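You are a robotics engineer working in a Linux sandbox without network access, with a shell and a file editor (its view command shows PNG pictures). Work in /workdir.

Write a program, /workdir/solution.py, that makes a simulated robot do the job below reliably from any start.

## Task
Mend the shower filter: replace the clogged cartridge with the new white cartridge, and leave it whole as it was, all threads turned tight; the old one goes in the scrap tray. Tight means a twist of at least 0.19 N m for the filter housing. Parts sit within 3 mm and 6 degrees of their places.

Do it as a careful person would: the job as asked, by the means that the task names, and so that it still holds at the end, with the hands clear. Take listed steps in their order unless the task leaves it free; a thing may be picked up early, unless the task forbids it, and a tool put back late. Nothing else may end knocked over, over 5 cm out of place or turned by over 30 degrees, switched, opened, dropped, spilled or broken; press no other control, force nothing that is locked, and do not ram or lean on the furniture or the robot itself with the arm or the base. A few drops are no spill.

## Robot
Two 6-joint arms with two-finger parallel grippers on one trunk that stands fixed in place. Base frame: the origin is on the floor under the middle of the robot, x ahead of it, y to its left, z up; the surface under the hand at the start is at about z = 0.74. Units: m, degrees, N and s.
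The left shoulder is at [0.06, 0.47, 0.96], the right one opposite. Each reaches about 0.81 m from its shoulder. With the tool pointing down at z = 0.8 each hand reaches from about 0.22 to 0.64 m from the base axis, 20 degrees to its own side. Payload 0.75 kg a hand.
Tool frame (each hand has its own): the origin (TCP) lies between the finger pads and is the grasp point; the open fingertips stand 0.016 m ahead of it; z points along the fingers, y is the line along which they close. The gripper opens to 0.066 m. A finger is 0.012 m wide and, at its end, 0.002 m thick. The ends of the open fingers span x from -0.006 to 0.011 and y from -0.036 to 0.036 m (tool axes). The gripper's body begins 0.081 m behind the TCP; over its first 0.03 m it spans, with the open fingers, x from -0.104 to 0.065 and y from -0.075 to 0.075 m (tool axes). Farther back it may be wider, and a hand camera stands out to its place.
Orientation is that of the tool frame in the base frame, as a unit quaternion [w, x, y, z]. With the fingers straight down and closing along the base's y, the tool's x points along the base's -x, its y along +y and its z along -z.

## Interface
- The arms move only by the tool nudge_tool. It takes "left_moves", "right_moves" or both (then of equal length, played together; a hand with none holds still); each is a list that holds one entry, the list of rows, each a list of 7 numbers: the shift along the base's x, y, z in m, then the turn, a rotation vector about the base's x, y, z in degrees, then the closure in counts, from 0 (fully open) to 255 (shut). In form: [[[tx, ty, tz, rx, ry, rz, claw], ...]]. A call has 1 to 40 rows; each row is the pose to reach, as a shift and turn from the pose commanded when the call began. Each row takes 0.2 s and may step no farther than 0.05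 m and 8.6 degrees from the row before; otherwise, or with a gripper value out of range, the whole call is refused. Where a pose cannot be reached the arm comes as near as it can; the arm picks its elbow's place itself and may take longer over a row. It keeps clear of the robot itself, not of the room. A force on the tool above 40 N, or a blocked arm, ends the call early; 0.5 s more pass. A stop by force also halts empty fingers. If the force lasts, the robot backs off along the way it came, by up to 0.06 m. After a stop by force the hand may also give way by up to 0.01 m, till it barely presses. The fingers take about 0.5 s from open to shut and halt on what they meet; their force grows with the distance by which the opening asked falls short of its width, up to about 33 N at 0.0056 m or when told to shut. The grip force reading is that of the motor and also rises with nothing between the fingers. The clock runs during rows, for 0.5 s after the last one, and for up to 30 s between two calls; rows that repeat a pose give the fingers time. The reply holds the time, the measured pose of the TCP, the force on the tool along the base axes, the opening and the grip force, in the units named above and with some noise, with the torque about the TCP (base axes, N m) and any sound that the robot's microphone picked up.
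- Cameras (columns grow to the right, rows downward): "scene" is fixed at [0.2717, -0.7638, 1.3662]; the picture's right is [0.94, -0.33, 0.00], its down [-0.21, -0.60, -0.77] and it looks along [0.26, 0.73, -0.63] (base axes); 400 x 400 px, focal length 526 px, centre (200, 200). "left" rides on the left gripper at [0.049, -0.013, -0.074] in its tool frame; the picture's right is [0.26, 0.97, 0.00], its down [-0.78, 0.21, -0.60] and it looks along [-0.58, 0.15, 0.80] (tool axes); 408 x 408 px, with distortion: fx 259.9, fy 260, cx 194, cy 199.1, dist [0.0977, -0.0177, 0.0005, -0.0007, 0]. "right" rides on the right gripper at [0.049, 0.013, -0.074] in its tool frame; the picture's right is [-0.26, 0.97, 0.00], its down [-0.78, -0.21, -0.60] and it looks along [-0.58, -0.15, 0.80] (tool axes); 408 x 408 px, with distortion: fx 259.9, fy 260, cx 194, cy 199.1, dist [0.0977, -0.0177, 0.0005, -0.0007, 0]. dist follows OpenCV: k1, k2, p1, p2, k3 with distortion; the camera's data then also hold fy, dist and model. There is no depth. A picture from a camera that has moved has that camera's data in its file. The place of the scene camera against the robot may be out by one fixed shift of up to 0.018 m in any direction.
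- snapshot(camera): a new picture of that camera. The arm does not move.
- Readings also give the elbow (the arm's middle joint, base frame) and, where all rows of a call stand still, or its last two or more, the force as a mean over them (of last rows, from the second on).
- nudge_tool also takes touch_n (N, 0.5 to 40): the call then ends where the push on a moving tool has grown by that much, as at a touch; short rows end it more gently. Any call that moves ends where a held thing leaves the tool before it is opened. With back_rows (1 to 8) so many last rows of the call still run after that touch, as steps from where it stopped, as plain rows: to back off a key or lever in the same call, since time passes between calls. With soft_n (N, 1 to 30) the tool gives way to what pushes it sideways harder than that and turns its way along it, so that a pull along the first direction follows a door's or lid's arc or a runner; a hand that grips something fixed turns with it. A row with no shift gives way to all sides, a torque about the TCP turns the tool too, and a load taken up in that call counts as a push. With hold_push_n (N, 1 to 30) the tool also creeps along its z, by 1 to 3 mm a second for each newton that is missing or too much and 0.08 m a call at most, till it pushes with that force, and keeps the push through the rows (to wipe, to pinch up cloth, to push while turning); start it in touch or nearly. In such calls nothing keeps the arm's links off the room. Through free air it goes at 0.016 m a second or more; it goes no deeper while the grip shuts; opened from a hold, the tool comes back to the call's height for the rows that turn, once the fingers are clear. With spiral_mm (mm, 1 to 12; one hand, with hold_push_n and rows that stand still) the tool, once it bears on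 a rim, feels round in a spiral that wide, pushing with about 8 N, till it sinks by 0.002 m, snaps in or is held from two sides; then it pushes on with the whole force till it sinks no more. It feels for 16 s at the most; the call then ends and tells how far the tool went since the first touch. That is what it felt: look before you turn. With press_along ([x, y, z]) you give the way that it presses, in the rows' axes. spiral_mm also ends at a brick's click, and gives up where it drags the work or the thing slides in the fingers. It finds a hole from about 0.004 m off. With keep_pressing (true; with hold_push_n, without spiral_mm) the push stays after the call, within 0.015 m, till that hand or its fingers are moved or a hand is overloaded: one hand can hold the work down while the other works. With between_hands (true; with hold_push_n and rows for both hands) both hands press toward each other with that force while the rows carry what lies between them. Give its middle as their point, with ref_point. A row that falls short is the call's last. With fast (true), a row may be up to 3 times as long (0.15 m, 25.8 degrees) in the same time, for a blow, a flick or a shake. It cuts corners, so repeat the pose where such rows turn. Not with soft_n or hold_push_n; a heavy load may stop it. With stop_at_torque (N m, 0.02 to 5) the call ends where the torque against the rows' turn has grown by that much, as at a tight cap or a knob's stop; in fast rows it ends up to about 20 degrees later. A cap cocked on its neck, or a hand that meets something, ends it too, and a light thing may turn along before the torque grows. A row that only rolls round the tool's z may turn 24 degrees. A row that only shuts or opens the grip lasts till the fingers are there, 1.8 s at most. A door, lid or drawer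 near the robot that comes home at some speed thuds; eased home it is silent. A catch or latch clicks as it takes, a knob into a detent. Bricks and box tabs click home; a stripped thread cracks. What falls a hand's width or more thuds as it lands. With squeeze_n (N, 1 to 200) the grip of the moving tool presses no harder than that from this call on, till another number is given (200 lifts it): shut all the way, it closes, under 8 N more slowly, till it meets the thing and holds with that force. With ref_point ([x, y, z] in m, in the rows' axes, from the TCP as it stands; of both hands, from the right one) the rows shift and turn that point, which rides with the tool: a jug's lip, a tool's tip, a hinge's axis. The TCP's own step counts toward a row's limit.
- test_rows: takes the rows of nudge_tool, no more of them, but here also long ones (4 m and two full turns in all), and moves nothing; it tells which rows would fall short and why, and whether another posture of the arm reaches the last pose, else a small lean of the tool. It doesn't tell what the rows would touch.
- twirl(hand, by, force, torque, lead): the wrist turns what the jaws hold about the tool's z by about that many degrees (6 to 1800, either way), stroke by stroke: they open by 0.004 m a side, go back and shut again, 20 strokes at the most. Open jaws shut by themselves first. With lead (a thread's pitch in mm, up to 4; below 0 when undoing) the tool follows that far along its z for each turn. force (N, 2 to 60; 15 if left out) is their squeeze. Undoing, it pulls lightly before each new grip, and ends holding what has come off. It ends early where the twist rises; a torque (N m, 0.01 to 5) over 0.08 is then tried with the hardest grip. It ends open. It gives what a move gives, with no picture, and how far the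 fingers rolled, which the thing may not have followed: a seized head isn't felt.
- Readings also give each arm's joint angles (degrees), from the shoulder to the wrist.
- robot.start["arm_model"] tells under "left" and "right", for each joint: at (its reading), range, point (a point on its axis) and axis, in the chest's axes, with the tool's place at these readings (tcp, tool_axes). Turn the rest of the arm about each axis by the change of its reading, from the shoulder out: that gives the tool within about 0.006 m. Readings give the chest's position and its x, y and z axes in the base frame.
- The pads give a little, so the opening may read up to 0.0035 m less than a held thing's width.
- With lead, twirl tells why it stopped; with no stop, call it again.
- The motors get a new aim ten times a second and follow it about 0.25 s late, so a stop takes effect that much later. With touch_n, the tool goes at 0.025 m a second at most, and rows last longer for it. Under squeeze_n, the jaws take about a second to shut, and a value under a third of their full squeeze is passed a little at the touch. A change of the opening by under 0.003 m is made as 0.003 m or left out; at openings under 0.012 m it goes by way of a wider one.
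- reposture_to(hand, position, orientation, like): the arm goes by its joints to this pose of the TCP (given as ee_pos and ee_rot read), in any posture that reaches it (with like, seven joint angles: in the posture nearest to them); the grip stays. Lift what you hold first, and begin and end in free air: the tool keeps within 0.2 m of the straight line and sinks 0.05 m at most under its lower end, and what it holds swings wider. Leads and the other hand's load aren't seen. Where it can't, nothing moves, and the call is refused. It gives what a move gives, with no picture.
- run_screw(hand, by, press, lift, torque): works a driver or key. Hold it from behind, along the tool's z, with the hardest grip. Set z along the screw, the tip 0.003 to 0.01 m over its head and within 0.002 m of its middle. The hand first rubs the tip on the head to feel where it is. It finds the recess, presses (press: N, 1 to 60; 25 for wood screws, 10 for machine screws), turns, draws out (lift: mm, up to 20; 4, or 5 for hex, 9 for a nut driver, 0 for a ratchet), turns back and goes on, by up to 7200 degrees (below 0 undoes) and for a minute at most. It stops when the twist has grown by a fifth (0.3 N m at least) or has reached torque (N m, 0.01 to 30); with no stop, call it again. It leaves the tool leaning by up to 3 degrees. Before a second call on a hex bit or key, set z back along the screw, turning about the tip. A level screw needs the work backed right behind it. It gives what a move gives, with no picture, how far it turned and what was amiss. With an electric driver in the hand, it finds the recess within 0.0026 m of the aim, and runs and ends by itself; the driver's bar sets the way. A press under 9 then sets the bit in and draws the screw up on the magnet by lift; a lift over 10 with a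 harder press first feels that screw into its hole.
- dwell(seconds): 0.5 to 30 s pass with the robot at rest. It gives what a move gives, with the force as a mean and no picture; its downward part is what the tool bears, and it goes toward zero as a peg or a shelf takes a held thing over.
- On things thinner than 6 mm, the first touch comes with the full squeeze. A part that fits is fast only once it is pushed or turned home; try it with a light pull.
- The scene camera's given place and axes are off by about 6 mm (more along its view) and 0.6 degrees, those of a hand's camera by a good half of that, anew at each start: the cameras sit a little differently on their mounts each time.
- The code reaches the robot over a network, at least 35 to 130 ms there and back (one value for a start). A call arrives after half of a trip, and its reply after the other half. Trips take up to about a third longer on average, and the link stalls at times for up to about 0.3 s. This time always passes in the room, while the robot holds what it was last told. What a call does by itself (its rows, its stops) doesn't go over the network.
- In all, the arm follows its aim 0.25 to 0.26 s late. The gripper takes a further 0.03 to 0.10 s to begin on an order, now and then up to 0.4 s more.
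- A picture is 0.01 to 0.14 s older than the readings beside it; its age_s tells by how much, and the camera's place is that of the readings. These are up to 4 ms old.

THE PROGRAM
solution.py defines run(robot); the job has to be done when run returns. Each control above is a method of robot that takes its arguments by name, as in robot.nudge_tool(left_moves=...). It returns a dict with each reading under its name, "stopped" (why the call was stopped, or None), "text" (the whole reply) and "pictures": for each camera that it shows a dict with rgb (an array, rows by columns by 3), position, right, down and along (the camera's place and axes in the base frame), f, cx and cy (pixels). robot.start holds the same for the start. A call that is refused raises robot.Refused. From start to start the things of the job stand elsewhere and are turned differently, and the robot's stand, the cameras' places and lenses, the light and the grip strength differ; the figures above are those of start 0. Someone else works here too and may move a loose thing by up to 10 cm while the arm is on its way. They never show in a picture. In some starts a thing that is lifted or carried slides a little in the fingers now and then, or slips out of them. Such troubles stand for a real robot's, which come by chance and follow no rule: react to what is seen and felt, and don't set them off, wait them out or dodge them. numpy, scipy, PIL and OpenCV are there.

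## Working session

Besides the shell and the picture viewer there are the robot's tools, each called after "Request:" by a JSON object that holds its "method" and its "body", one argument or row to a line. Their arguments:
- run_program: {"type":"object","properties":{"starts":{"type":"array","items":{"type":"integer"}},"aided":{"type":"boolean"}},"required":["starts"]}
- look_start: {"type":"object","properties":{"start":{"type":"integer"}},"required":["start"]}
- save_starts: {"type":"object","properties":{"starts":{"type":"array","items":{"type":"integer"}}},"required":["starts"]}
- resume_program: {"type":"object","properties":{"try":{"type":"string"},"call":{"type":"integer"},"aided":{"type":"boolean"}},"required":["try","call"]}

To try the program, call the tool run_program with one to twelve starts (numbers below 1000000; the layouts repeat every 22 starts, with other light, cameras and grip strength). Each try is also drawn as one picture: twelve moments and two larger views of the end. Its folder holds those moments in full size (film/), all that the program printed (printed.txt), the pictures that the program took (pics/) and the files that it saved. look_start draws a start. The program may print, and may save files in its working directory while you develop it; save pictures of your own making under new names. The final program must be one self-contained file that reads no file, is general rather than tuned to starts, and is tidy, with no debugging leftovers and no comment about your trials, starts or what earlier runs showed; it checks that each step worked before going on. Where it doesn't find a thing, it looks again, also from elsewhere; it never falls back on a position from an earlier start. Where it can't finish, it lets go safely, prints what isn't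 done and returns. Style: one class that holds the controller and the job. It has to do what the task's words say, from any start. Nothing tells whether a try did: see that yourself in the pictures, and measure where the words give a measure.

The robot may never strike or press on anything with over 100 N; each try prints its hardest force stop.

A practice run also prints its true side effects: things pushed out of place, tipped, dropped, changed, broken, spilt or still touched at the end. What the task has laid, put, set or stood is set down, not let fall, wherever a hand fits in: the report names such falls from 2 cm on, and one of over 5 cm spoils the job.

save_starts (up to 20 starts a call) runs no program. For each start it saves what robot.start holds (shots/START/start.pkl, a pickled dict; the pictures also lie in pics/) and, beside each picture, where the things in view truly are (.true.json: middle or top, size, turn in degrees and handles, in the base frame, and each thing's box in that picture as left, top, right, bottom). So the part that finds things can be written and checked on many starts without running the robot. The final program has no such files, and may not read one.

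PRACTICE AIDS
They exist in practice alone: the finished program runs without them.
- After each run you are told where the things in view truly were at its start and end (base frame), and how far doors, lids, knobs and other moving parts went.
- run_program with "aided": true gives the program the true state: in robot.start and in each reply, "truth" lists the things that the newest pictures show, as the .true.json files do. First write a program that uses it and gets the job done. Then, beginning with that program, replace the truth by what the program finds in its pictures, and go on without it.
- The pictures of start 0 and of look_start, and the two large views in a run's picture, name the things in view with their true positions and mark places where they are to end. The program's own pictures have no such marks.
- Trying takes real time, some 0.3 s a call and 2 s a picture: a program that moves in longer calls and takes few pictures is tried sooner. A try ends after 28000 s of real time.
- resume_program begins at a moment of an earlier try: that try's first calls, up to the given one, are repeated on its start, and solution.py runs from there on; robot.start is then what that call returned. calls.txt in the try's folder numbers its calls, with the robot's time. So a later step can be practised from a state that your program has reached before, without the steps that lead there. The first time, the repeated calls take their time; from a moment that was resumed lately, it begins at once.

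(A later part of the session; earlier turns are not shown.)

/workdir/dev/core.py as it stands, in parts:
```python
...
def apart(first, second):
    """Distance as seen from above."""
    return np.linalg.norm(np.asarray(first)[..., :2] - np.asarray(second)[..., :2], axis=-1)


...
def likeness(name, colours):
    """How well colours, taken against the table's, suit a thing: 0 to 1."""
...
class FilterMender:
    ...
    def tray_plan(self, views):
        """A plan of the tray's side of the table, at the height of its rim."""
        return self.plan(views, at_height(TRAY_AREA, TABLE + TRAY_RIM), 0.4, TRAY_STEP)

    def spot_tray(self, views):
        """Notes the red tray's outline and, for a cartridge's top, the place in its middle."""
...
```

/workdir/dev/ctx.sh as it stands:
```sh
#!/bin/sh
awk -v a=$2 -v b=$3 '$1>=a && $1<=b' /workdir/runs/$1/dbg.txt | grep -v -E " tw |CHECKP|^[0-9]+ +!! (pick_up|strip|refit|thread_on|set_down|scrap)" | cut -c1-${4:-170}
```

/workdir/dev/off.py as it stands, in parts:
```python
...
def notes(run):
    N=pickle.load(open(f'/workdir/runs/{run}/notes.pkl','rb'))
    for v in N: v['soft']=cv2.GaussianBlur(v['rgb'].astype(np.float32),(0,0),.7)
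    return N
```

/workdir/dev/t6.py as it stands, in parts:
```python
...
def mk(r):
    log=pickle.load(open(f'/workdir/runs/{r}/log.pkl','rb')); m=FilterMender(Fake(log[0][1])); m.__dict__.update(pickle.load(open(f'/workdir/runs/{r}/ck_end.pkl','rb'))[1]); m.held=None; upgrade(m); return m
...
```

Request:
{"method": "run_program", "body": {
  "starts": [52,53,54,55,56,57,58,59,60,61,41,42],
  "aided": true
}}

```text
start 52: the program ran to its end; ended at 1181 s after 870 calls; force stops 0; side effects: none; picture: runs/027_start52/film.png
truly, at the start (base frame, m): filter head middle [0.377, -0.223, 0.801], turned -47.0 degrees; white cartridge middle [0.355, -0.388, 0.752], turned -86.0 degrees; black cartridge middle [0.377, -0.223, 0.819], turned -47.0 degrees; green cartridge middle [0.377, -0.223, 0.844], turned -47.0 degrees; filter housing middle [0.377, -0.223, 0.821], turned -47.0 degrees; clogged cartridge middle [0.377, -0.223, 0.794], turned -47.0 degrees; scrap top [0.382, 0.056, 0.744], turned -87.0 degrees; scrap tray middle [0.382, 0.056, 0.751], turned -87.0 degrees; leaflet middle [0.611, -0.193, 0.873], turned -89.0 degrees
truly, at the end (base frame, m): filter head middle [0.37, -0.226, 0.801], turned -45.0 degrees; white cartridge middle [0.37, -0.227, 0.794], turned 50.0 degrees; black cartridge middle [0.37, -0.227, 0.819], turned -41.0 degrees; green cartridge middle [0.37, -0.227, 0.844], turned -169.0 degrees; filter housing middle [0.37, -0.226, 0.821], turned 10.0 degrees; clogged cartridge middle [0.379, 0.058, 0.756], turned -58.0 degrees; scrap top [0.382, 0.056, 0.744], turned -87.0 degrees; leaflet middle [0.611, -0.193, 0.873], turned -89.0 degrees; scrap tray middle [0.382, 0.056, 0.751], turned -87.0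 degrees
428 Setback: the white part sits askew in the fingers
870 The filter is mended.
calls 870 t 1181.0

start 53: the program ran to its end; ended at 1069 s after 794 calls; force stops 0; side effects: none; picture: runs/027_start53/film.png
truly, at the start (base frame, m): filter head middle [0.498, -0.203, 0.801], turned -110.0 degrees; white cartridge middle [0.417, -0.311, 0.752], turned -86.0 degrees; black cartridge middle [0.498, -0.203, 0.819], turned -110.0 degrees; green cartridge middle [0.498, -0.203, 0.844], turned -110.0 degrees; filter housing middle [0.498, -0.203, 0.821], turned -110.0 degrees; clogged cartridge middle [0.498, -0.203, 0.794], turned -110.0 degrees; scrap top [0.392, 0.138, 0.744], turned -105.0 degrees; scrap tray middle [0.392, 0.138, 0.751], turned -105.0 degrees; leaflet middle [0.691, -0.112, 0.873], turned -96.0 degrees
truly, at the end (base frame, m): filter head middle [0.493, -0.206, 0.801], turned -110.0 degrees; white cartridge middle [0.492, -0.207, 0.794], turned -23.0 degrees; black cartridge middle [0.493, -0.206, 0.819], turned 42.0 degrees; green cartridge middle [0.493, -0.206, 0.844], turned -88.0 degrees; filter housing middle [0.493, -0.206, 0.821], turned -166.0 degrees; clogged cartridge middle [0.392, 0.138, 0.756], turned -113.0 degrees; scrap top [0.392, 0.138, 0.744], turned -105.0 degrees; scrap tray middle [0.392, 0.138, 0.751], turned -105.0 degrees
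794 The filter is mended.
calls 794 t 1068.6

start 54: the program ran to its end; ended at 1264 s after 920 calls; force stops 0; side effects: none; picture: runs/027_start54/film.png
truly, at the start (base frame, m): filter head middle [0.542, -0.157, 0.801], turned -150.0 degrees; white cartridge middle [0.454, -0.357, 0.752], turned -78.0 degrees; black cartridge middle [0.542, -0.157, 0.819], turned -150.0 degrees; green cartridge middle [0.542, -0.157, 0.844], turned -150.0 degrees; filter housing middle [0.542, -0.157, 0.821], turned -150.0 degrees; clogged cartridge middle [0.542, -0.157, 0.794], turned -150.0 degrees; scrap top [0.374, 0.09, 0.744], turned -97.0 degrees; scrap tray middle [0.374, 0.09, 0.751], turned -97.0 degrees
truly, at the end (base frame, m): filter head middle [0.543, -0.159, 0.801], turned -151.0 degrees; white cartridge middle [0.542, -0.16, 0.794], turned 35.0 degrees; black cartridge middle [0.542, -0.16, 0.819], turned 79.0 degrees; green cartridge middle [0.542, -0.159, 0.844], turned -180.0 degrees; filter housing middle [0.543, -0.159, 0.821], turned 93.0 degrees; clogged cartridge middle [0.379, 0.083, 0.756], turned -151.0 degrees; scrap top [0.374, 0.09, 0.744], turned -97.0 degrees; scrap tray middle [0.374, 0.09, 0.751], turned -97.0 degrees
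586 Setback: the green part was not where it had been
920 The filter is mended.
calls 920 t 1264.0

start 55: the program ran to its end; ended at 1096 s after 852 calls; force stops 0; side effects: none; picture: runs/027_start55/film.png
truly, at the start (base frame, m): filter head middle [0.521, -0.104, 0.801], turned -52.0 degrees; white cartridge middle [0.484, -0.285, 0.752], turned -100.0 degrees; black cartridge middle [0.521, -0.104, 0.819], turned -52.0 degrees; green cartridge middle [0.521, -0.104, 0.844], turned -52.0 degrees; filter housing middle [0.521, -0.104, 0.821], turned -52.0 degrees; clogged cartridge middle [0.521, -0.104, 0.794], turned -52.0 degrees; scrap top [0.536, 0.272, 0.744], turned -124.0 degrees; scrap tray middle [0.536, 0.272, 0.751], turned -124.0 degrees
truly, at the end (base frame, m): filter head middle [0.523, -0.102, 0.801], turned -56.0 degrees; white cartridge middle [0.523, -0.102, 0.794], turned -112.0 degrees; black cartridge middle [0.523, -0.102, 0.819], turned -55.0 degrees; green cartridge middle [0.523, -0.102, 0.844], turned -35.0 degrees; filter housing middle [0.523, -0.102, 0.821], turned 12.0 degrees; clogged cartridge middle [0.54, 0.271, 0.756], turned -18.0 degrees; scrap top [0.536, 0.272, 0.744], turned -124.0 degrees; scrap tray middle [0.536, 0.272, 0.751], turned -124.0 degrees
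852 The filter is mended.
calls 852 t 1095.6

start 56: the program ran to its end; ended at 1153 s after 867 calls; force stops 0; side effects: none; picture: runs/027_start56/film.png
truly, at the start (base frame, m): filter head middle [0.487, -0.096, 0.801], turned -134.0 degrees; white cartridge middle [0.467, -0.346, 0.752], turned -102.0 degrees; black cartridge middle [0.487, -0.096, 0.819], turned -134.0 degrees; green cartridge middle [0.487, -0.096, 0.844], turned -134.0 degrees; filter housing middle [0.487, -0.096, 0.821], turned -134.0 degrees; clogged cartridge middle [0.487, -0.096, 0.794], turned -134.0 degrees; scrap top [0.467, 0.209, 0.744], turned -81.0 degrees; scrap tray middle [0.467, 0.209, 0.751], turned -81.0 degrees; leaflet middle [0.773, -0.154, 0.873], turned -90.0 degrees
truly, at the end (base frame, m): filter head middle [0.488, -0.096, 0.801], turned -134.0 degrees; white cartridge middle [0.489, -0.096, 0.794], turned -174.0 degrees; black cartridge middle [0.488, -0.096, 0.819], turned 141.0 degrees; green cartridge middle [0.488, -0.096, 0.844], turned 141.0 degrees; filter housing middle [0.488, -0.096, 0.821], turned 111.0 degrees; clogged cartridge middle [0.466, 0.209, 0.756], turned -72.0 degrees; scrap top [0.467, 0.209, 0.744], turned -81.0 degrees; scrap tray middle [0.467, 0.209, 0.751], turned -81.0 degrees
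867 The filter is mended.
calls 867 t 1152.8

start 57: the program ran to its end; ended at 1014 s after 779 calls; force stops 0; side effects: none; picture: runs/027_start57/film.png
truly, at the start (base frame, m): filter head middle [0.415, -0.182, 0.801], turned -78.0 degrees; white cartridge middle [0.445, -0.412, 0.752], turned -119.0 degrees; black cartridge middle [0.415, -0.182, 0.819], turned -78.0 degrees; green cartridge middle [0.415, -0.182, 0.844], turned -78.0 degrees; filter housing middle [0.415, -0.182, 0.821], turned -78.0 degrees; clogged cartridge middle [0.415, -0.182, 0.794], turned -78.0 degrees; scrap top [0.384, 0.032, 0.744], turned -67.0 degrees; scrap tray middle [0.384, 0.032, 0.751], turned -67.0 degrees
truly, at the end (base frame, m): filter head middle [0.411, -0.185, 0.801], turned -78.0 degrees; white cartridge middle [0.411, -0.185, 0.794], turned -105.0 degrees; black cartridge middle [0.411, -0.185, 0.819], turned -112.0 degrees; green cartridge middle [0.411, -0.185, 0.844], turned -106.0 degrees; filter housing middle [0.411, -0.185, 0.821], turned -42.0 degrees; clogged cartridge middle [0.385, 0.031, 0.756], turned -72.0 degrees; scrap top [0.384, 0.032, 0.744], turned -67.0 degrees; scrap tray middle [0.384, 0.032, 0.751], turned -67.0 degrees
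779 The filter is mended.
calls 779 t 1014.0

start 58: the program ran to its end; ended at 1266 s after 958 calls; force stops 0; side effects: none; picture: runs/027_start58/film.png
truly, at the start (base frame, m): filter head middle [0.481, -0.097, 0.801], turned -55.0 degrees; white cartridge middle [0.478, -0.368, 0.752], turned -109.0 degrees; black cartridge middle [0.48, -0.097, 0.819], turned -55.0 degrees; green cartridge middle [0.48, -0.097, 0.844], turned -55.0 degrees; filter housing middle [0.481, -0.097, 0.821], turned -55.0 degrees; clogged cartridge middle [0.48, -0.097, 0.794], turned -55.0 degrees; scrap top [0.41, 0.099, 0.744], turned -109.0 degrees; scrap tray middle [0.41, 0.099, 0.751], turned -109.0 degrees; leaflet middle [0.719, -0.175, 0.873], turned -102.0 degrees
truly, at the end (base frame, m): filter housing middle [0.48, -0.096, 0.821], turned 28.0 degrees; clogged cartridge middle [0.412, 0.097, 0.756], turned 76.0 degrees; scrap top [0.41, 0.099, 0.744], turned -109.0 degrees; scrap tray middle [0.41, 0.099, 0.751], turned -109.0 degrees
447 Setback: the white part is not in the grip
479 Setback: the white part was not where it had been
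958 The filter is mended.
calls 958 t 1266.1

start 59: the program ran to its end; ended at 1073 s after 847 calls; force stops 0; side effects: none; picture: runs/027_start59/film.png
truly, at the start (base frame, m): filter head middle [0.542, -0.193, 0.801], turned -59.0 degrees; white cartridge middle [0.494, -0.317, 0.752], turned -82.0 degrees; black cartridge middle [0.542, -0.193, 0.819], turned -59.0 degrees; green cartridge middle [0.542, -0.193, 0.844], turned -59.0 degrees; filter housing middle [0.542, -0.193, 0.821], turned -59.0 degrees; clogged cartridge middle [0.542, -0.193, 0.794], turned -59.0 degrees; scrap top [0.405, 0.108, 0.744], turned -62.0 degrees; scrap tray middle [0.405, 0.108, 0.751], turned -62.0 degrees
truly, at the end (base frame, m): filter head middle [0.541, -0.195, 0.801], turned -60.0 degrees; filter housing middle [0.541, -0.195, 0.821], turned -3.0 degrees; clogged cartridge middle [0.41, 0.104, 0.756], turned -53.0 degrees; scrap top [0.405, 0.108, 0.744], turned -62.0 degrees; scrap tray middle [0.405, 0.108, 0.751], turned -62.0 degrees
847 The filter is mended.
calls 847 t 1072.7

start 60: the program ran to its end; ended at 1700 s after 1332 calls; force stops 0; side effects: none; picture: runs/027_start60/film.png
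truly, at the start (base frame, m): filter head middle [0.455, -0.182, 0.801], turned -66.0 degrees; white cartridge middle [0.463, -0.426, 0.752], turned -72.0 degrees; black cartridge middle [0.455, -0.182, 0.819], turned -66.0 degrees; green cartridge middle [0.455, -0.182, 0.844], turned -66.0 degrees; filter housing middle [0.455, -0.182, 0.821], turned -66.0 degrees; clogged cartridge middle [0.455, -0.182, 0.794], turned -66.0 degrees; scrap top [0.534, 0.123, 0.744], turned -106.0 degrees; scrap tray middle [0.534, 0.123, 0.751], turned -106.0 degrees; leaflet middle [0.781, -0.279, 0.873], turned -84.0 degrees
truly, at the end (base frame, m): filter head middle [0.454, -0.181, 0.801], turned -68.0 degrees; white cartridge middle [0.454, -0.181, 0.794], turned -99.0 degrees; black cartridge middle [0.455, -0.181, 0.819], turned -19.0 degrees; green cartridge middle [0.454, -0.181, 0.844], turned -100.0 degrees; filter housing middle [0.454, -0.181, 0.821], turned -3.0 degrees; clogged cartridge middle [0.412, 0.039, 0.752], turned 16.0 degrees; scrap top [0.534, 0.123, 0.744], turned -106.0 degrees; scrap tray middle [0.534, 0.123, 0.751], turned -106.0 degrees
359 Setback: the scrap tray has moved
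419 Setback: the scrap tray has moved
482 Setback: the scrap tray has moved
542 Setback: the scrap tray has moved
600 Setback: the scrap tray has moved
659 Setback: the scrap tray has moved
723 Setback: the scrap tray has moved
781 Setback: the scrap tray has moved
781 Gave up scrapping the clogged cartridge: too many setbacks.
857 Setback: the white part sits askew in the fingers
900 Setback: the white part was not where it had been
1332 Not done: scrapping the clogged cartridge.
calls 1332 t 1700.3

start 61: the program ran to its end; ended at 1095 s after 815 calls; force stops 0; side effects: none; picture: runs/027_start61/film.png
truly, at the start (base frame, m): filter head middle [0.42, -0.141, 0.801], turned -119.0 degrees; white cartridge middle [0.435, -0.428, 0.752], turned -73.0 degrees; black cartridge middle [0.42, -0.141, 0.819], turned -119.0 degrees; green cartridge middle [0.42, -0.141, 0.844], turned -119.0 degrees; filter housing middle [0.42, -0.141, 0.821], turned -119.0 degrees; clogged cartridge middle [0.42, -0.141, 0.794], turned -119.0 degrees; scrap top [0.391, 0.115, 0.744], turned -99.0 degrees; scrap tray middle [0.391, 0.115, 0.751], turned -99.0 degrees; leaflet middle [0.709, -0.203, 0.873], turned -90.0 degrees
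truly, at the end (base frame, m): filter head middle [0.406, -0.152, 0.801], turned -120.0 degrees; white cartridge middle [0.406, -0.153, 0.794], turned -116.0 degrees; black cartridge middle [0.406, -0.153, 0.819], turned 160.0 degrees; green cartridge middle [0.406, -0.153, 0.844], turned 172.0 degrees; filter housing middle [0.406, -0.152, 0.821], turned 28.0 degrees; clogged cartridge middle [0.395, 0.11, 0.756], turned -104.0 degrees; scrap top [0.391, 0.115, 0.744], turned -99.0 degrees; scrap tray middle [0.391, 0.115, 0.751], turned -99.0 degrees
815 The filter is mended.
calls 815 t 1095.2

start 41: the program ran to its end; ended at 1178 s after 871 calls; force stops 0; side effects: none; picture: runs/027_start41/film.png
truly, at the start (base frame, m): filter head middle [0.554, -0.175, 0.801], turned -89.0 degrees; white cartridge middle [0.505, -0.337, 0.752], turned -96.0 degrees; black cartridge middle [0.554, -0.175, 0.819], turned -89.0 degrees; green cartridge middle [0.554, -0.175, 0.844], turned -89.0 degrees; filter housing middle [0.554, -0.175, 0.821], turned -89.0 degrees; clogged cartridge middle [0.554, -0.175, 0.794], turned -89.0 degrees; scrap top [0.535, 0.216, 0.744], turned -102.0 degrees; scrap tray middle [0.535, 0.216, 0.751], turned -102.0 degrees
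truly, at the end (base frame, m): filter head middle [0.556, -0.177, 0.801], turned -88.0 degrees; clogged cartridge middle [0.535, 0.216, 0.756], turned -62.0 degrees; scrap top [0.535, 0.216, 0.744], turned -102.0 degrees; scrap tray middle [0.535, 0.216, 0.751], turned -102.0 degrees
494 Setback: the black part was not where it had been
871 The filter is mended.
calls 871 t 1177.5

start 42: the program ran to its end; ended at 1061 s after 807 calls; force stops 0; side effects: none; picture: runs/027_start42/film.png
truly, at the start (base frame, m): filter head middle [0.509, -0.202, 0.801], turned -112.0 degrees; white cartridge middle [0.534, -0.346, 0.752], turned -103.0 degrees; black cartridge middle [0.509, -0.202, 0.819], turned -112.0 degrees; green cartridge middle [0.509, -0.202, 0.844], turned -112.0 degrees; filter housing middle [0.509, -0.202, 0.821], turned -112.0 degrees; clogged cartridge middle [0.509, -0.202, 0.794], turned -112.0 degrees; scrap top [0.562, 0.151, 0.744], turned -67.0 degrees; scrap tray middle [0.562, 0.151, 0.751], turned -67.0 degrees
truly, at the end (base frame, m): filter head middle [0.5, -0.208, 0.801], turned -111.0 degrees; white cartridge middle [0.5, -0.209, 0.794], turned -133.0 degrees; black cartridge middle [0.5, -0.209, 0.819], turned 43.0 degrees; green cartridge middle [0.501, -0.209, 0.844], turned -122.0 degrees; filter housing middle [0.5, -0.208, 0.821], turned -115.0 degrees; clogged cartridge middle [0.564, 0.15, 0.756], turned -93.0 degrees; scrap top [0.562, 0.151, 0.744], turned -67.0 degrees; scrap tray middle [0.562, 0.151, 0.751], turned -67.0 degrees
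807 The filter is mended.
calls 807 t 1061.1
```

```bash
cd /workdir/dev; ./ctx.sh 027_start52 405 432 170; echo; ./ctx.sh 027_start60 835 905 170; echo; ./ctx.sh 027_start58 430 482 170; cat > t14.py <<'EOF'
from t6 import *
ims=[]
def add(v,txt):
    im=np.ascontiguousarray(v['rgb'][:,:,::-1]); cv2.putText(im,txt,(4,14),0,.45,(0,255,255),1); ims.append(im)
for r,c in (('027_start52',428),('027_start60',857),('027_start58',447)):
    v=[v for v in notes(r) if v['call']<=c][-1]; add(v,f"{r} {v['call']} {v['tag']}")
r='027_start60'; m=mk(r); N=notes(r); V=[v for v in N if v['hand']=='left' and v['call']<60]; m.tray=None; m.spot_tray(V); print(m.tray)
v=[v for v in N if v['call']<=359][-1]; add(v,v['tag'])
grid,colours=m.tray_plan([v]); red,bare=(binary_opening(likeness(n,colours)>.5,np.ones((3,3))) for n in('tray','table'))
red&=apart(grid,m.tray)<.2
print((red&(m.tray_depths>0)).sum(),(red&(m.tray_depths<-.015)).sum(),(bare&(m.tray_depths>.015)).sum())
def show(c):
    im=np.uint8(np.nan_to_num(c[:,:,::-1]*170).clip(0,255)); im[np.abs(m.tray_depths)<.004]=(255,255,0); return im
im=show(colours); im[bare&(m.tray_depths>.015)]=(255,0,0); im[red&(m.tray_depths<-.015)]=(0,255,0)
ims.append(cv2.resize(im,(408,408))); ims.append(cv2.resize(show(m.tray_plan(V)[1]),(408,408)))
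cv2.imwrite('v.png',np.vstack([np.hstack(ims[:3]),np.hstack(ims[3:])]))
EOF
python t14.py
```

```text
405      marks brass 1 ([ 370.2 -215.   756.4] 136) 0.58 [ 370.2 -213.5  864.6] head [ 376 -222  801] y-44 t0
405   slide_on white
405    offset_in_hand right
407       spot white 1 [ 371.6 -212.1  920.4] [0.79 0.68] err [-7.4  8.9  1.4]
407     = [0.3 0.1 3.1] tcp [ 371.3 -212.2  917.3] err [ 1.1  1.3 -0.2] F [3.3, 2.9, -0.2] w 0.0466 32.7 white cartridge [ 379 -221  906] y-40 t0
409    lower right 0.785
426     = True tcp [ 368.  -214.5  805.6] err [-1.9 -0.9 -0.8] F [-0.7, -0.5, 13.9] w 0.0466 32.7 white cartridge [ 375 -223  794] y-40 t0
426    offset_in_hand right
428       spot white 1 None [0.39 0.5 ] 
428     !! offset_in_hand InterruptedError the white part sits askew in the fingers
428    !! slide_on InterruptedError the white part sits askew in the fingers
428 PRINT Setback: the white part sits askew in the fingers
428 recover
428  set_down right [ 270.  -120.   766.4]
431   touch_down right [ 270.  -120.   766.4]
432    lower right 0.734

837    lower right 0.788
855     = True tcp [ 459.5 -186.2  807.6] err [ 0.4 -0.2  4. ] F [-3.3, -2.5, 14.9] w 0.0469 29.5 white cartridge [ 455 -182  794] y-44 t0
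855    offset_in_hand right
857       spot white 1 None [0.39 0.49] 
857     !! offset_in_hand InterruptedError the white part sits askew in the fingers
857    !! slide_on InterruptedError the white part sits askew in the fingers
857 PRINT Setback: the white part sits askew in the fingers
857 recover
857  set_down right [ 440.  -400.   766.3]
860   touch_down right [ 440.  -400.   766.3]
860    lower right 0.734
866     = True tcp [ 440.2 -401.9  765.2] err [ 0.2 -1.9  5.9] F [-6.1, -1.6, 20.5] w 0.0469 29.7 white cartridge [ 437 -398  752] y-98 t0
866    release right
872      spot white 1 [ 441.  -401.5  768.1] [1.17 0.96] err [ 3.  -3.5  3.1]
872 refit
872  thread_on white
872   gauge rod 1
882      spot rod 1 [ 459.1 -184.8  866.8] [0.85 0.94] err [ 5.1 -1.8  3.8]
882      spot rod 1 [ 458.6 -186.4  864.9] [0.72 0.71] err [ 4.6 -3.4  1.9]
882      spot rod 1 [ 460.2 -185.6  867.1] [0.83 0.93] err [ 6.2 -2.6  4.1]
882   pick_up right white
882    take right white -29.802 0
887       spot white 1 None [0 0] 
887     search right white [ 441.  -401.5  768.1]
900        spot white 4 [ 350.7 -404.8  766.4] [1.04 0.72] err [ 4.7 -1.8  1.4]
900     !! take InterruptedError the white part was not where it had been
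900 PRINT Setback: the white part was not where it had been
900 recover
900 refit
900  thread_on white
900   gauge rod 1

432      spot rod 1 [ 440.4 -120.   866. ] [0.86 0.93] err [-1.6 11.   3. ]
432      spot rod 1 [ 437.9 -122.   863.7] [0.77 0.75] err [-4.1  9.   0.7]
432      spot rod 1 [ 441.1 -122.4  866.1] [0.84 0.94] err [-0.9  8.6  3.1]
432   pick_up right white
432    take right white -15.061 0
437       spot white 1 [ 479.1 -358.1  767.3] [1.21 0.99] err [1.1 9.9 2.3]
441       spot white 1 [ 478.8 -358.   767.6] [1.2  0.97] err [ 0.8 10.   2.6]
441     close_on right white [ 478.8 -358.   765.6]
445      lower right 0.766 0.027
446       = False tcp [ 478.6 -357.8  766.2] err [-0.2  0.2  0.6] F [-0.7, 0.5, 2.3] w 0.0659 0.2 
447      !! close_on InterruptedError the white part is not in the grip
447     !! take InterruptedError the white part is not in the grip
447 PRINT Setback: the white part is not in the grip
447 recover
447  release right
451 refit
451  thread_on white
451   gauge rod 1
461      spot rod 1 [ 440.2 -120.3  865.8] [0.83 0.97] err [-1.8 10.7  2.8]
461      spot rod 1 [ 437.9 -122.   863.8] [0.76 0.71] err [-4.1  9.   0.8]
461      spot rod 1 [ 441.  -122.5  865.8] [0.87 0.93] err [-1.   8.5  2.8]
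461   pick_up right white
461    take right white -5.030 0
466       spot white 1 None [0 0] 
466     search right white [ 478.8 -358.   767.6]
479        spot white 4 [ 532.2 -372.   766.5] [1.36 0.99] err [ 1.2 10.   1.5]
479     !! take InterruptedError the white part was not where it had been
479 PRINT Setback: the white part was not where it had been
479 recover
479 refit
479  thread_on white
479   pick_up right white
479    take right white 1.726 10
482       spot white 1 [ 531.1 -372.1  767.8] [1.18 0.99] err [0.1 9.9 2.8]
[0.5451 0.1251 0.7703]
413 0 103
```

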